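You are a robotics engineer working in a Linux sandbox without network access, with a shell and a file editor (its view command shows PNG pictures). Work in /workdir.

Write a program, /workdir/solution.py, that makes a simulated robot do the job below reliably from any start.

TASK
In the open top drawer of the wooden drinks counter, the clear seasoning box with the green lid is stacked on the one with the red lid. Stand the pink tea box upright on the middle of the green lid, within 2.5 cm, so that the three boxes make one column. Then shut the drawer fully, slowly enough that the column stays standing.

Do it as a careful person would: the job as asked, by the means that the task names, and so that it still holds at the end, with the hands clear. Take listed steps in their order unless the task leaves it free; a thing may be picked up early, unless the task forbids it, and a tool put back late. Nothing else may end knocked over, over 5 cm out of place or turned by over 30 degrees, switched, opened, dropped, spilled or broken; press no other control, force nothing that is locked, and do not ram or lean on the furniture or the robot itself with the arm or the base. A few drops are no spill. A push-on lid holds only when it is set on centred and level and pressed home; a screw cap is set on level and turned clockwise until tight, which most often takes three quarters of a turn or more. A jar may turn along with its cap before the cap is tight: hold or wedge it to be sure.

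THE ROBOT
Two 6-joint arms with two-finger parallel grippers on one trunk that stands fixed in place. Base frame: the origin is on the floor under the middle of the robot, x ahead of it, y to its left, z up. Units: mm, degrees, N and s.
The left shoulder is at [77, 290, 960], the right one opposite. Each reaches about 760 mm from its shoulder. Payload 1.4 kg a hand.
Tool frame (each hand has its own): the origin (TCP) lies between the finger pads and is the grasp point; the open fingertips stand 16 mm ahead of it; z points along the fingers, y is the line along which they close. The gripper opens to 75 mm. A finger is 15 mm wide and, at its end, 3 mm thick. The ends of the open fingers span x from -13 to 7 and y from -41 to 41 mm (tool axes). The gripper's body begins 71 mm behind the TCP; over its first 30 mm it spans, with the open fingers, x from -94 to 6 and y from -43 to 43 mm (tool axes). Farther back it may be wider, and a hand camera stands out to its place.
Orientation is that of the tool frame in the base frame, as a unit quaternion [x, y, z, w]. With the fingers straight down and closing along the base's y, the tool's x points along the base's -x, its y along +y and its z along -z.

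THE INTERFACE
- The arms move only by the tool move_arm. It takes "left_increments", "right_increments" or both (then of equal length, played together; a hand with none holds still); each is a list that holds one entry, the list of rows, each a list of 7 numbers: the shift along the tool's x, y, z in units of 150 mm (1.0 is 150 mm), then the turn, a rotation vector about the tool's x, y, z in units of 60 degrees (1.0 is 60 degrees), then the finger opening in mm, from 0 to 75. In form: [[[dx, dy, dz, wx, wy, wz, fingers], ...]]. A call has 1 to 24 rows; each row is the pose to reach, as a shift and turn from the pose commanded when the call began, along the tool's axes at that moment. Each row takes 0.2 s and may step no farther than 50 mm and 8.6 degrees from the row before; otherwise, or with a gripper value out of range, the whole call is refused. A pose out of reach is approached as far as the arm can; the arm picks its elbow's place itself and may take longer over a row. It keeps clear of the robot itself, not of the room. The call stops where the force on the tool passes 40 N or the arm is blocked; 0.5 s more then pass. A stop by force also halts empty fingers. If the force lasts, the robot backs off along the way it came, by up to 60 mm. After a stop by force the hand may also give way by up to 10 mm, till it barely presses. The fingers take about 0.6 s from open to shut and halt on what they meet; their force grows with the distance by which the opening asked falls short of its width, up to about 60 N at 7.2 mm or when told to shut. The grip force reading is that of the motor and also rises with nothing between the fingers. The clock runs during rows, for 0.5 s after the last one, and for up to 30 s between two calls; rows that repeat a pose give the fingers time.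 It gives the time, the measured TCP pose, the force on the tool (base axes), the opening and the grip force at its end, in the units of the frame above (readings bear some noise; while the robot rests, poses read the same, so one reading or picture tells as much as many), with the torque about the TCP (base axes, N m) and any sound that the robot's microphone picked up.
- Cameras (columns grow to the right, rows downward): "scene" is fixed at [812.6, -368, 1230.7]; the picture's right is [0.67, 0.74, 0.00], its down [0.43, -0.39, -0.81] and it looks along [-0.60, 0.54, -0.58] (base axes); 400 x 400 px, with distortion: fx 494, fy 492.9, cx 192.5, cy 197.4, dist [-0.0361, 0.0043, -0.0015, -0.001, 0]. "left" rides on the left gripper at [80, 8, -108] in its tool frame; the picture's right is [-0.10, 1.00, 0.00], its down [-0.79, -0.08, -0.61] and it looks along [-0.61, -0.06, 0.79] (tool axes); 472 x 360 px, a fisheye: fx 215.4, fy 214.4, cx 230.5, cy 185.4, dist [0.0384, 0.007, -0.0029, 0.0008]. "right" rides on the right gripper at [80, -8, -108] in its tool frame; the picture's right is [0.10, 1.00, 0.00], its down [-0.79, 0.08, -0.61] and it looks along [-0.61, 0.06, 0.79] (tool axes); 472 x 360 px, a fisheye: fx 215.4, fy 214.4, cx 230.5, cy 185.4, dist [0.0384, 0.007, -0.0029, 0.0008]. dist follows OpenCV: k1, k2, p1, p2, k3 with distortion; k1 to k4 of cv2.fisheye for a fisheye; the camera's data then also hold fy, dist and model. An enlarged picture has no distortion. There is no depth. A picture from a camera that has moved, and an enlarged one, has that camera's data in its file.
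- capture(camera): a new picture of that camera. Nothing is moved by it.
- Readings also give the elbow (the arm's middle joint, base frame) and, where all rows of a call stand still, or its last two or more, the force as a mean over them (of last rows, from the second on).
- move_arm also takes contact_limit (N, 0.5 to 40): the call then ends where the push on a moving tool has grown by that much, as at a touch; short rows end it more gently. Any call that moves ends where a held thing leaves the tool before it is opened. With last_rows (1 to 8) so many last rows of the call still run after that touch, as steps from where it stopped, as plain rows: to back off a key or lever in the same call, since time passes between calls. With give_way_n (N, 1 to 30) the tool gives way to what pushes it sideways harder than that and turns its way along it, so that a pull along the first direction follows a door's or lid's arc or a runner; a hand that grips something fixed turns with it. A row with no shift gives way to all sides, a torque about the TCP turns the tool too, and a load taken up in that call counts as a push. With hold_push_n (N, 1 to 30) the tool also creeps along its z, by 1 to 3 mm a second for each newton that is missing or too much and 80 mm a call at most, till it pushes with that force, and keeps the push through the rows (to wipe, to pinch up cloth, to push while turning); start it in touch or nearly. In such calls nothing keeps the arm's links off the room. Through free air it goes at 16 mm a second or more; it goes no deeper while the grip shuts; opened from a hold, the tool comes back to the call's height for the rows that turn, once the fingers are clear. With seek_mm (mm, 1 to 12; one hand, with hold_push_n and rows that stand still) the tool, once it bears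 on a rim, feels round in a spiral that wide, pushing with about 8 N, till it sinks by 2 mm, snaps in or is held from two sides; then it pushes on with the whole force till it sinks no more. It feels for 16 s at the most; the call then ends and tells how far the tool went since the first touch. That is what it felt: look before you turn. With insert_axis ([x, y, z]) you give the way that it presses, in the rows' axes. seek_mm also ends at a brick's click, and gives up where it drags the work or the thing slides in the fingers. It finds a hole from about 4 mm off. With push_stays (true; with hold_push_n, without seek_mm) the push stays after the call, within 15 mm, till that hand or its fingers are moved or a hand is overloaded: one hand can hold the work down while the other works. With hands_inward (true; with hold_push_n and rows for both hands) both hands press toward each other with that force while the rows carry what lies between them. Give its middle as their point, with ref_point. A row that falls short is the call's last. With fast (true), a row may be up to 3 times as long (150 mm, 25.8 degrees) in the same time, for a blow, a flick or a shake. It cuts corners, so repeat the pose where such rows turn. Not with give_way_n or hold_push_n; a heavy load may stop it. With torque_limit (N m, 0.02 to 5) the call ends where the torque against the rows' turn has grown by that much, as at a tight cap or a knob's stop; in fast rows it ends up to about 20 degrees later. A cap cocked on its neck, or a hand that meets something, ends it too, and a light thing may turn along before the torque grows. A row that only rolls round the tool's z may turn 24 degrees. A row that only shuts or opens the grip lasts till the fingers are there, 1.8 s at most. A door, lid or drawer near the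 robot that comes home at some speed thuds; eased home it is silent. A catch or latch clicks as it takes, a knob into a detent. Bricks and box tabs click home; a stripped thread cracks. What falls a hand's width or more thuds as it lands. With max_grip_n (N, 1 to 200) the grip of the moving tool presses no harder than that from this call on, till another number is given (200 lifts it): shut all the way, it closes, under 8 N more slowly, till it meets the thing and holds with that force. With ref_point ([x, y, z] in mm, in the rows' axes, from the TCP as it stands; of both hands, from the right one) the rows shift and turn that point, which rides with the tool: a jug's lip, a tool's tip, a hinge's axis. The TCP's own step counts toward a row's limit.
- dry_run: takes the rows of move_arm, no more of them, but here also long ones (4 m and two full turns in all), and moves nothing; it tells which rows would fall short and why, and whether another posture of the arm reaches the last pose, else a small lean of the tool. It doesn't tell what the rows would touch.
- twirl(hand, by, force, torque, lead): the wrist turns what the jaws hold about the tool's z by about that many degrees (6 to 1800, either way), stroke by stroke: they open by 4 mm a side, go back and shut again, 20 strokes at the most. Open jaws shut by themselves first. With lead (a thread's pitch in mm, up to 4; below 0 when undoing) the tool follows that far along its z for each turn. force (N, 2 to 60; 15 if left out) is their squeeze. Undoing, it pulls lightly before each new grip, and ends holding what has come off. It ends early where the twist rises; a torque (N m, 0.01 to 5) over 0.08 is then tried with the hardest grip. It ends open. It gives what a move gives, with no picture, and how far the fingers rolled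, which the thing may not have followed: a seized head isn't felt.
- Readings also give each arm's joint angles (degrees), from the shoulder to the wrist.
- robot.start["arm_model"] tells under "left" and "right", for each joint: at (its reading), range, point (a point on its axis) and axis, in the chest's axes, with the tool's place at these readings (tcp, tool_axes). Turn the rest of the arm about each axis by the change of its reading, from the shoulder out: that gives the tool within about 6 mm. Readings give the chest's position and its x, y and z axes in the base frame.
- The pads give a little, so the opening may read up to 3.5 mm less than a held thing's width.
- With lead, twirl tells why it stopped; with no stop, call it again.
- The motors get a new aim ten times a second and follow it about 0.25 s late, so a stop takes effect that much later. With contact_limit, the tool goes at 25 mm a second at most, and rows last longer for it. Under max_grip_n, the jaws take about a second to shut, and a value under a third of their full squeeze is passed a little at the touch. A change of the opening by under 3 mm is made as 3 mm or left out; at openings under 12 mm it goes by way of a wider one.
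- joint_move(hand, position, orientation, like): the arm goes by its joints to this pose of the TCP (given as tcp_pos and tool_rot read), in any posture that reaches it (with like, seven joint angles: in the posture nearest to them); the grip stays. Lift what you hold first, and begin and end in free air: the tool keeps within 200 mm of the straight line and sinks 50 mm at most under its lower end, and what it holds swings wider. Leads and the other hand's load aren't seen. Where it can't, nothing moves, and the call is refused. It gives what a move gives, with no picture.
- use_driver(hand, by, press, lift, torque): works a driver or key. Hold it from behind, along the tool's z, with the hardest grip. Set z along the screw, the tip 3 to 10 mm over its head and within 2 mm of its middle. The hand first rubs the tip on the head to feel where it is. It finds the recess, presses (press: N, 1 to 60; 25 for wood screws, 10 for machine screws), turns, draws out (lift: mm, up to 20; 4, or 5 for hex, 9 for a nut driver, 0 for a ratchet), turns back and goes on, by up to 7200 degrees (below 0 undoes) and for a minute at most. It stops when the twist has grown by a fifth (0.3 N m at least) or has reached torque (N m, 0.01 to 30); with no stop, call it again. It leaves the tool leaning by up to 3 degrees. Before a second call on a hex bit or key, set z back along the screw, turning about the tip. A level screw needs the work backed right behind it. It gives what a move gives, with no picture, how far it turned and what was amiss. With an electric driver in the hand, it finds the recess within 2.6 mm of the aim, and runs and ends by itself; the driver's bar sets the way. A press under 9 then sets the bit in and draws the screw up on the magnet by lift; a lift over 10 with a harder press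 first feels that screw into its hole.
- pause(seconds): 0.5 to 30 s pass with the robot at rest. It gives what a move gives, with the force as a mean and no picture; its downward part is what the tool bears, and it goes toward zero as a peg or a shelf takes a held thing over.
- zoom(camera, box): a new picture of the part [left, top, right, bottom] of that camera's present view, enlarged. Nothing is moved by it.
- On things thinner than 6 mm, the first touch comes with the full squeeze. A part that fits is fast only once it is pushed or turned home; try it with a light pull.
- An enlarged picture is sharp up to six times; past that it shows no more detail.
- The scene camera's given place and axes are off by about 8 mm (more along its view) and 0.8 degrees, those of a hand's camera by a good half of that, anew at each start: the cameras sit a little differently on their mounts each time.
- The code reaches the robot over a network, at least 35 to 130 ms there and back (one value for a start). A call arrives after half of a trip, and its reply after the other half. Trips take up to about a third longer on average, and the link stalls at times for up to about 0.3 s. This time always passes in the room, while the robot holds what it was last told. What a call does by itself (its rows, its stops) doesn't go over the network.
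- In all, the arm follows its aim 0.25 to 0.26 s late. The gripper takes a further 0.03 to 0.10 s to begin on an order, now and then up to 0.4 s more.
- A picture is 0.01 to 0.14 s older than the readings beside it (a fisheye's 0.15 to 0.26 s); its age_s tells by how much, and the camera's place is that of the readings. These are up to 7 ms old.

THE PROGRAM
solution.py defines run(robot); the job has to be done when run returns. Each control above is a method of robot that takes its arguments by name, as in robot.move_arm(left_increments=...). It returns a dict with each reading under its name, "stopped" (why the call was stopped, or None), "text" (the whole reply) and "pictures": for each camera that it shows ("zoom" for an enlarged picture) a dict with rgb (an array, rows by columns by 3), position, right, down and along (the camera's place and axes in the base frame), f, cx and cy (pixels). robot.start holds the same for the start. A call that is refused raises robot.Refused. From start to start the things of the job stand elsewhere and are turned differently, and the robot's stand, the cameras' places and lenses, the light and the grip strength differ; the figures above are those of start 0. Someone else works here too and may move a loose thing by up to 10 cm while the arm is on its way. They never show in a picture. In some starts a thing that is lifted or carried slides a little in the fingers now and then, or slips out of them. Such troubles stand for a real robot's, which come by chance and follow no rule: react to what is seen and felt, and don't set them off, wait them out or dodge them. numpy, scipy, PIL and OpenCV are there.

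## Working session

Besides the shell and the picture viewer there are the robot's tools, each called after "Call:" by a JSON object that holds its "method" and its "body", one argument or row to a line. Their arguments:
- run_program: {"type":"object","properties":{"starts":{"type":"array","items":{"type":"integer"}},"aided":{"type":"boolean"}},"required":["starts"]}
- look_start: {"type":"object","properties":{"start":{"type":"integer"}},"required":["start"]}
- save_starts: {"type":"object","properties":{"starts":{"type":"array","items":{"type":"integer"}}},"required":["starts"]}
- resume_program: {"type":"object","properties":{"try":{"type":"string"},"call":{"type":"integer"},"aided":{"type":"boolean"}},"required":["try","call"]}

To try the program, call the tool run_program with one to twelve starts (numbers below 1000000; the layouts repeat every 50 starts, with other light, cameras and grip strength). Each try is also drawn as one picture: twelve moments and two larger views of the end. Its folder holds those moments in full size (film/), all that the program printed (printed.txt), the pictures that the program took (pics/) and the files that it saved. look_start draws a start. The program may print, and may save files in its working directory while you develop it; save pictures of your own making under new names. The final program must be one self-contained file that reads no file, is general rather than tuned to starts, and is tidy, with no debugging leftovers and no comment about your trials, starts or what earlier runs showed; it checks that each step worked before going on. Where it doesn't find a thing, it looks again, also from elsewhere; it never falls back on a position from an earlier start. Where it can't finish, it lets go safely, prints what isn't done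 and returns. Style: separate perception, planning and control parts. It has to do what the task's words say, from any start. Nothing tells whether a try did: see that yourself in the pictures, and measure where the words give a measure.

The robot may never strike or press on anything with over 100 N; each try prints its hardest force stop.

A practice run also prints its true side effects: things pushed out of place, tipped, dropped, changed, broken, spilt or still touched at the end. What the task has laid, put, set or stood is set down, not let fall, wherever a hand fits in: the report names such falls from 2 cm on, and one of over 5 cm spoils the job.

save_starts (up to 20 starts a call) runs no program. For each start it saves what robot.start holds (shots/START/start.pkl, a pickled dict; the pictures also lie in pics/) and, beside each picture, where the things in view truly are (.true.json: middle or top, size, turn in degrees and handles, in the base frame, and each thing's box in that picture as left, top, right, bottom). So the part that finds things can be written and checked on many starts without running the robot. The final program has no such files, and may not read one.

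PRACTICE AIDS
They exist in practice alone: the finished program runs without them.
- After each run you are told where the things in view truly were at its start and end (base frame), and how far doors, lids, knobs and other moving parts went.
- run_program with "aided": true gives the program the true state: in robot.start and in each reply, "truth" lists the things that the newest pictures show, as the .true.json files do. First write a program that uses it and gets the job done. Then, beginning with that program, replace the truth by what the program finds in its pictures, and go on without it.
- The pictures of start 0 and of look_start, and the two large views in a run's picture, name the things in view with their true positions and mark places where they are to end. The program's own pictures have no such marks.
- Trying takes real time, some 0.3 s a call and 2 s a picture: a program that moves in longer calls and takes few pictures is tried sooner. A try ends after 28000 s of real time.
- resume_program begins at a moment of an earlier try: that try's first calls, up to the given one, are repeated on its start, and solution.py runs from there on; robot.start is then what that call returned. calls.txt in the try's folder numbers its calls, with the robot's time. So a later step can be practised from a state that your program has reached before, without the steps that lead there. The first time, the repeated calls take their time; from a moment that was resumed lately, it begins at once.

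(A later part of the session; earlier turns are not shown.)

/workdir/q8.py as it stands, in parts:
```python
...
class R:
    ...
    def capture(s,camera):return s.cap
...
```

Call:
{"method": "resume_program", "body": {
  "try": "042_start711",
  "call": 69
}}

```text
start 711: the program ran to its end; ended at 146 s after 0 calls; force stops 1, the hardest at 40 N; side effects: none; picture: runs/044_start711/film.png
truly, at the start (base frame, mm): lotus tea box middle [498.0, 96.0, 611.0], turned -135.0 degrees; lid of the sugar box middle [597.0, -68.0, 714.0], turned to -0.0 degrees (shut 0.0, open 110.0); top drawer of the drinks counter middle [585.0, 26.0, 647.0], slid to 300.0 (shut 0.0, open 391.0); bowl of soybeans middle [530.0, 361.0, 868.0], turned 135.0 degrees; juice jug middle [397.0, 454.0, 898.0], turned -135.0 degrees; motor switch of the cane press middle [331.0, 575.0, 1090.0], turned to -12.0 degrees (shut -12.0, open 12.0); sugar box middle [594.0, -71.0, 678.0], turned 135.0 degrees; dessert bowl middle [701.0, 277.0, 866.0], turned 135.0 degrees
truly, at the end (base frame, mm): lotus tea box middle [813.0, 145.0, 755.0], turned -135.0 degrees; lid of the sugar box middle [810.0, 146.0, 714.0], turned to -0.0 degrees (shut 0.0, open 110.0); top drawer of the drinks counter middle [797.0, 238.0, 647.0], slid to -0.0 (shut 0.0, open 391.0); dessert bowl middle [701.0, 277.0, 866.0], turned 135.0 degrees; sugar box middle [807.0, 143.0, 678.0], turned 135.0 degrees; lid of the salt box middle [810.0, 146.0, 642.0], turned to -0.0 degrees (shut 0.0, open 110.0); bowl of soybeans middle [530.0, 361.0, 868.0], turned 135.0 degrees; juice jug middle [397.0, 454.0, 898.0], turned -135.0 degrees; dessert bowl middle [797.0, 182.0, 866.0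], turned 135.0 degrees; salt box middle [807.0, 143.0, 606.0], turned 135.0 degrees; motor switch of the cane press middle [331.0, 575.0, 1090.0], turned to -12.0 degrees (shut -12.0, open 12.0); takeaway cup middle [863.0, 14.0, 890.0], turned 135.0 degrees; dessert spoon middle [911.0, 259.0, 575.0], turned 135.0 degrees; dessert spoon middle [857.0, 377.0, 575.0], turned 135.0 degrees; second drawer of the drinks counter middle [797.0, 238.0, 415.0], slid to 0.0 (shut 0.0, open 391.0); second door of the drinks counter middle [390.0, 384.0, 446.0], turned to 0.0 degrees (shut 0.0, open 110.0)
truly, parts that move: lid of the sugar box turns from 0 (shut) to 110 (open) degrees: -0 at the start, -0 to -0 on the way, -0 at the end; top drawer of the drinks counter slides from 0 (shut) to 391 (open) mm: 300 at the start, -0 to 300 on the way, -0 at the end; motor switch of the cane press turns from -12 (shut) to 12 (open) degrees: -12 at the start, -12 to -12 on the way, -12 at the end; front roller of the cane press turns from 0 (shut) to 360 (open) degrees: -0 at the start, -0 to -0 on the way, -0 at the end; lid of the salt box turns from 0 (shut) to 110 (open) degrees: -0 at the start, -0 to -0 on the way, -0 at the end; second door of the drinks counter turns from 0 (shut) to 110 (open) degrees: 0 at the start, 0 to 0 on the way, 0 at the end; second drawer of the drinks counter slides from 0 (shut) to 391 (open) mm: 0 at the start, 0 to 0 on the way, 0 at the end
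146.0 [1.8, 2.3, -2.0] stopped in row 5 (right hand): the force on the tool passed its limit at 40 N (the readings are from after the stop); the commanded pose is now the measured one
```

```bash
cd /workdir; cp final_v4.py solution.py
```

```text
(no output)
```

```bash
cd /workdir; cat > solution.py <<'E'
def show(tag,r):
    t=r.get('truth') or []
    t=t['things'] if isinstance(t,dict) else t
    print(tag,len(t),[(x['centre'],x.get('yaw'),x.get('tilt')) for x in t if 'tea box' in x['name']])
def run(robot):
    for k in range(4):
        robot.move_arm(right_increments=[[[0,0,-.1*i,0,0,0,0] for i in range(1,4)]])
        for c in('right','scene','left'):
            show((k,c),robot.capture(camera=c))
E
```

```text
(no output)
```

Call:
{"method": "resume_program", "body": {
  "try": "042_start817",
  "call": 128,
  "aided": true
}}

```text
start 817: the program ran to its end; ended at 239 s after 16 calls; force stops 0; side effects: none; picture: runs/045_start817/film.png
truly, at the start (base frame, mm): lotus tea box middle [595.0, 81.0, 611.0], turned -180.0 degrees; lid of the sugar box middle [524.0, -120.0, 714.0], turned to -0.0 degrees (shut 0.0, open 110.0); top drawer of the drinks counter middle [582.0, -45.0, 647.0], slid to 300.0 (shut 0.0, open 391.0); sugar box middle [520.0, -120.0, 678.0], turned 90.0 degrees; lid of the salt box middle [524.0, -120.0, 642.0], turned to -0.0 degrees (shut 0.0, open 110.0)
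truly, at the end (base frame, mm): top drawer of the drinks counter middle [882.0, -45.0, 647.0], slid to -0.0 (shut 0.0, open 391.0); takeaway cup middle [770.0, -250.0, 890.0], turned 90.0 degrees; dessert bowl middle [809.0, -85.0, 866.0], turned 90.0 degrees; takeaway cup middle [770.0, -345.0, 890.0], turned 90.0 degrees; dessert bowl middle [809.0, 50.0, 866.0], turned 90.0 degrees; takeaway cup middle [770.0, -440.0, 890.0], turned 90.0 degrees; drinking straw middle [817.0, -545.0, 848.0], turned 90.0 degrees; bowl of soybeans middle [780.0, 230.0, 868.0], turned 90.0 degrees; drinking straw middle [813.0, -559.0, 848.0], turned 90.0 degrees
truly, parts that move: lid of the sugar box turns from 0 (shut) to 110 (open) degrees: -0 at the start, -0 to -0 on the way, -0 at the end; top drawer of the drinks counter slides from 0 (shut) to 391 (open) mm: 300 at the start, -0 to 300 on the way, -0 at the end; lid of the salt box turns from 0 (shut) to 110 (open) degrees: -0 at the start, -0 to -0 on the way, -0 at the end; second drawer of the drinks counter slides from 0 (shut) to 391 (open) mm: 0 at the start, 0 to 0 on the way, 0 at the end
(0, 'right') 11 []
(0, 'scene') 11 []
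(0, 'left') 10 []
(1, 'right') 9 []
(1, 'scene') 9 []
(1, 'left') 9 []
(2, 'right') 9 []
(2, 'scene') 9 []
(2, 'left') 9 []
(3, 'right') 9 []
(3, 'scene') 9 []
(3, 'left') 9 []
```

```bash
cd /workdir; cp final_v4.py solution.py
```

```text
(no output)
```

```bash
cd /workdir && cmp final_v4.py solution.py && echo same && wc -l solution.py && ls && ls -d */042* 2>/dev/null | head -30
```

```text
same
1729 solution.py
b1.py
b2.py
brief.sh
cal.py
cam.py
cov.py
cov2.py
cov3.py
cov4.py
cov_out.txt
d1.py
d2.py
d3.py
d4.py
d5.py
d6.pkl
d6.py
d7.py
d8.py
d9.py
dbg.py
dev.sh
dev2.py
dev3.py
dev4.py
dev5.py
dev6.py
devhooks.py
devlib.py
e1.py
e2.py
e3.py
e4.py
e5.py
e6.py
exp1.py
exp2.py
f1.py
final_v1.py
final_v2.py
final_v3.py
final_v4.py
g1.py
g2.py
g3.py
g4.py
g5.py
g5_new.txt
g5_old.txt
g6.py
g7.py
g8.pkl
g8.py
g9.py
h1.py
h2.py
h3.py
h4.py
h_new.pkl
h_old.pkl
held.pkl
hm.py
kin.py
lag.py
m.png
mk.sh
mont.py
ov.py
p1.py
p2.py
p3.py
pics
q1.py
q2.py
q3.py
q4.py
q5.py
q6.py
q7.py
q8.py
q9.py
runs
shots
show.sh
sol.py
sol_old.py
sol_v2.py
sol_v3.py
solution.py
src
src_v3
src_v4
st.py
start0
sum.sh
t1.py
t2.py
t3.py
t5.py
t6.py
t7.py
t8.py
truth.py
v
runs/042_start1008
runs/042_start1139
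runs/042_start1248
runs/042_start1397
runs/042_start1404
runs/042_start247
runs/042_start346
runs/042_start442
runs/042_start600
runs/042_start711
runs/042_start817
runs/042_start926
```

```bash
cd /workdir && ls runs | tail -12; ls runs/042_start817; cat runs/042_start817/printed.txt; sed -n 70,135p runs/042_start817/calls.txt | cut -c1-200
```

```text
042_start1397
042_start1404
042_start247
042_start346
042_start442
042_start600
042_start711
042_start817
042_start926
043_start817
044_start711
045_start817
calls.txt
film
film.png
pics
printed.txt
solution.py
70 127.7 s move_arm
71 129.5 s move_arm
72 129.5 s capture
73 133.2 s move_arm
74 133.2 s capture
75 136.6 s move_arm
76 136.7 s capture
77 140.5 s move_arm
78 140.6 s capture
79 143.4 s move_arm
80 144.6 s move_arm
81 145.7 s move_arm
82 146.9 s move_arm
83 149.2 s move_arm
84 151.4 s move_arm
85 153.6 s move_arm
86 153.6 s capture
87 164.9 s move_arm
88 171.1 s move_arm
89 172.8 s move_arm
90 174.2 s move_arm
91 175.9 s move_arm
92 177.7 s move_arm
93 179.4 s move_arm
94 181.2 s move_arm
95 183.0 s move_arm
96 184.7 s move_arm
97 186.5 s move_arm
98 187.4 s move_arm
99 189.0 s move_arm
100 190.5 s move_arm
101 192.1 s move_arm
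102 193.7 s move_arm
103 195.2 s move_arm
104 196.8 s move_arm
105 198.3 s move_arm
106 199.9 s move_arm
107 201.4 s move_arm
108 203.0 s move_arm
109 204.5 s move_arm
110 206.1 s move_arm
111 207.7 s move_arm
112 209.2 s move_arm
113 210.8 s move_arm
114 212.3 s move_arm
115 213.9 s move_arm
116 215.4 s move_arm
117 217.0 s move_arm
118 218.6 s move_arm
119 220.2 s move_arm
120 221.7 s move_arm
121 223.3 s move_arm
122 224.9 s move_arm
123 226.4 s move_arm
124 228.0 s move_arm
125 229.6 s move_arm
126 231.1 s move_arm
127 232.7 s move_arm
128 234.2 s move_arm
129 236.4 s move_arm
130 238.9 s move_arm
131 242.9 s move_arm
```

```bash
cd /workdir && cat > solution.py <<'EOF'
def run(robot):
    robot.pause(seconds=0.5)
EOF
```

```text
(no output)
```

Call:
{"method": "resume_program", "body": {
  "try": "042_start817",
  "call": 87
}}

```text
start 817: the program ran to its end; ended at 166 s after 1 calls; force stops 0; side effects: none; picture: runs/046_start817/film.png
truly, at the start (base frame, mm): lotus tea box middle [595.0, 81.0, 611.0], turned -180.0 degrees; lid of the sugar box middle [524.0, -120.0, 714.0], turned to -0.0 degrees (shut 0.0, open 110.0); top drawer of the drinks counter middle [582.0, -45.0, 647.0], slid to 300.0 (shut 0.0, open 391.0); sugar box middle [520.0, -120.0, 678.0], turned 90.0 degrees; lid of the salt box middle [524.0, -120.0, 642.0], turned to -0.0 degrees (shut 0.0, open 110.0)
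truly, at the end (base frame, mm): lotus tea box middle [530.0, -123.0, 755.0], turned 179.0 degrees; lid of the sugar box middle [525.0, -120.0, 714.0], turned to -0.0 degrees (shut 0.0, open 110.0); top drawer of the drinks counter middle [583.0, -45.0, 647.0], slid to 298.8 (shut 0.0, open 391.0); sugar box middle [521.0, -120.0, 678.0], turned 90.0 degrees; lid of the salt box middle [525.0, -120.0, 642.0], turned to -0.0 degrees (shut 0.0, open 110.0); salt box middle [521.0, -120.0, 606.0], turned 90.0 degrees; dessert bowl middle [809.0, -85.0, 866.0], turned 90.0 degrees; dessert bowl middle [809.0, 50.0, 866.0], turned 90.0 degrees; takeaway cup middle [770.0, -250.0, 890.0], turned 90.0 degrees; dessert spoon middle [675.0, -111.0, 575.0], turned 90.0 degrees; dessert spoon middle [720.0, 11.0, 575.0], turned 90.0 degrees; takeaway cup middle [770.0, -345.0, 890.0], turned 90.0 degrees; bowl of soybeans middle [780.0, 230.0, 868.0], turned 90.0 degrees; dessert spoon middle [770.0, -137.0, 575.0], turned 90.0 degrees; dessert spoon middle [770.0, 14.0, 575.0], turned 90.0 degrees
truly, parts that move: lid of the sugar box turns from 0 (shut) to 110 (open) degrees: -0 at the start, -0 to -0 on the way, -0 at the end; top drawer of the drinks counter slides from 0 (shut) to 391 (open) mm: 300 at the start, 298.8 to 300 on the way, 298.8 at the end; lid of the salt box turns from 0 (shut) to 110 (open) degrees: -0 at the start, -0 to -0 on the way, -0 at the end; second door of the drinks counter turns from 0 (shut) to 110 (open) degrees: 0 at the start, 0 to 0 on the way, 0 at the end; second drawer of the drinks counter slides from 0 (shut) to 391 (open) mm: 0 at the start, 0 to 0 on the way, 0 at the end
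```

Call:
{"method": "resume_program", "body": {
  "try": "042_start817",
  "call": 118
}}

```text
start 817: the program ran to its end; ended at 220 s after 1 calls; force stops 0; side effects: stall unit drawer31 is still touched; picture: runs/047_start817/film.png
truly, at the start (base frame, mm): lotus tea box middle [595.0, 81.0, 611.0], turned -180.0 degrees; lid of the sugar box middle [524.0, -120.0, 714.0], turned to -0.0 degrees (shut 0.0, open 110.0); top drawer of the drinks counter middle [582.0, -45.0, 647.0], slid to 300.0 (shut 0.0, open 391.0); sugar box middle [520.0, -120.0, 678.0], turned 90.0 degrees; lid of the salt box middle [524.0, -120.0, 642.0], turned to -0.0 degrees (shut 0.0, open 110.0)
truly, at the end (base frame, mm): lotus tea box middle [819.0, -123.0, 755.0], turned 179.0 degrees; lid of the sugar box middle [813.0, -120.0, 714.0], turned to -0.0 degrees (shut 0.0, open 110.0); top drawer of the drinks counter middle [872.0, -45.0, 647.0], slid to 10.6 (shut 0.0, open 391.0); sugar box middle [809.0, -120.0, 678.0], turned 90.0 degrees; lid of the salt box middle [813.0, -120.0, 642.0], turned to -0.0 degrees (shut 0.0, open 110.0); dessert bowl middle [809.0, -85.0, 866.0], turned 90.0 degrees; takeaway cup middle [770.0, -250.0, 890.0], turned 90.0 degrees; dessert bowl middle [809.0, 50.0, 866.0], turned 90.0 degrees; takeaway cup middle [770.0, -440.0, 890.0], turned 90.0 degrees; dessert spoon middle [964.0, -111.0, 575.0], turned 90.0 degrees; bowl of soybeans middle [780.0, 230.0, 868.0], turned 90.0 degrees; second drawer of the drinks counter middle [882.0, -45.0, 415.0], slid to 0.0 (shut 0.0, open 391.0)
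truly, parts that move: lid of the sugar box turns from 0 (shut) to 110 (open) degrees: -0 at the start, -0 to -0 on the way, -0 at the end; top drawer of the drinks counter slides from 0 (shut) to 391 (open) mm: 300 at the start, 10.6 to 300 on the way, 10.6 at the end; lid of the salt box turns from 0 (shut) to 110 (open) degrees: -0 at the start, -0 to -0 on the way, -0 at the end; second drawer of the drinks counter slides from 0 (shut) to 391 (open) mm: 0 at the start, 0 to 0 on the way, 0 at the end
```

```bash
cd /workdir && cp final_v4.py solution.py && cmp final_v4.py solution.py && echo restored
```

```text
restored
```

```bash
cd /workdir && cat > solution.py <<'EOF'
def run(robot):
    robot.pause(seconds=0.5)
EOF
```

```text
(no output)
```

Call:
{"method": "resume_program", "body": {
  "try": "042_start817",
  "call": 124
}}

```text
start 817: the program ran to its end; ended at 229 s after 1 calls; force stops 0; side effects: stall unit drawer31 is still touched; picture: runs/048_start817/film.png
truly, at the start (base frame, mm): lotus tea box middle [595.0, 81.0, 611.0], turned -180.0 degrees; lid of the sugar box middle [524.0, -120.0, 714.0], turned to -0.0 degrees (shut 0.0, open 110.0); top drawer of the drinks counter middle [582.0, -45.0, 647.0], slid to 300.0 (shut 0.0, open 391.0); sugar box middle [520.0, -120.0, 678.0], turned 90.0 degrees; lid of the salt box middle [524.0, -120.0, 642.0], turned to -0.0 degrees (shut 0.0, open 110.0)
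truly, at the end (base frame, mm): top drawer of the drinks counter middle [881.0, -45.0, 647.0], slid to 1.4 (shut 0.0, open 391.0); dessert bowl middle [809.0, -85.0, 866.0], turned 90.0 degrees; takeaway cup middle [770.0, -250.0, 890.0], turned 90.0 degrees; takeaway cup middle [770.0, -345.0, 890.0], turned 90.0 degrees; dessert bowl middle [809.0, 50.0, 866.0], turned 90.0 degrees; takeaway cup middle [770.0, -440.0, 890.0], turned 90.0 degrees; second drawer of the drinks counter middle [882.0, -45.0, 415.0], slid to 0.0 (shut 0.0, open 391.0); bowl of soybeans middle [780.0, 230.0, 868.0], turned 90.0 degrees; length of sugar cane middle [786.0, -435.0, 472.0], turned -91.0 degrees; drinking straw middle [817.0, -545.0, 848.0], turned 90.0 degrees
truly, parts that move: lid of the sugar box turns from 0 (shut) to 110 (open) degrees: -0 at the start, -0 to -0 on the way, -0 at the end; top drawer of the drinks counter slides from 0 (shut) to 391 (open) mm: 300 at the start, 1.4 to 300 on the way, 1.4 at the end; lid of the salt box turns from 0 (shut) to 110 (open) degrees: -0 at the start, -0 to -0 on the way, -0 at the end; second drawer of the drinks counter slides from 0 (shut) to 391 (open) mm: 0 at the start, 0 to 0 on the way, 0 at the end
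```

```bash
cd /workdir && cp final_v4.py solution.py && cmp final_v4.py solution.py && cmp runs/042_start817/solution.py solution.py && echo "restored, identical to the tried file" && python -c "import ast;ast.parse(open('solution.py').read());print('parses')"; grep -nE "^(import|from) " solution.py; echo ---; grep -nEi "truth|open\(|pickle|imwrite|imread|\.save|np\.load|DEV|debug|trial|TODO" solution.py; echo ---; grep -n "print(" solution.py
```

```text
restored, identical to the tried file
parses
10:import copy
11:import itertools
12:from dataclasses import dataclass, field, replace
14:import cv2
15:import numpy as np
16:from scipy.spatial.transform import Rotation
---
---
1631:                print(f"Trying again: {setback}.")
1705:                print(f"Trying again: {setback}.")
1725:        print(f"Not done: {', '.join(steps)} ({trouble}).")
1729:        print(f"The hand could not be drawn back all the way: {trouble}.")
```

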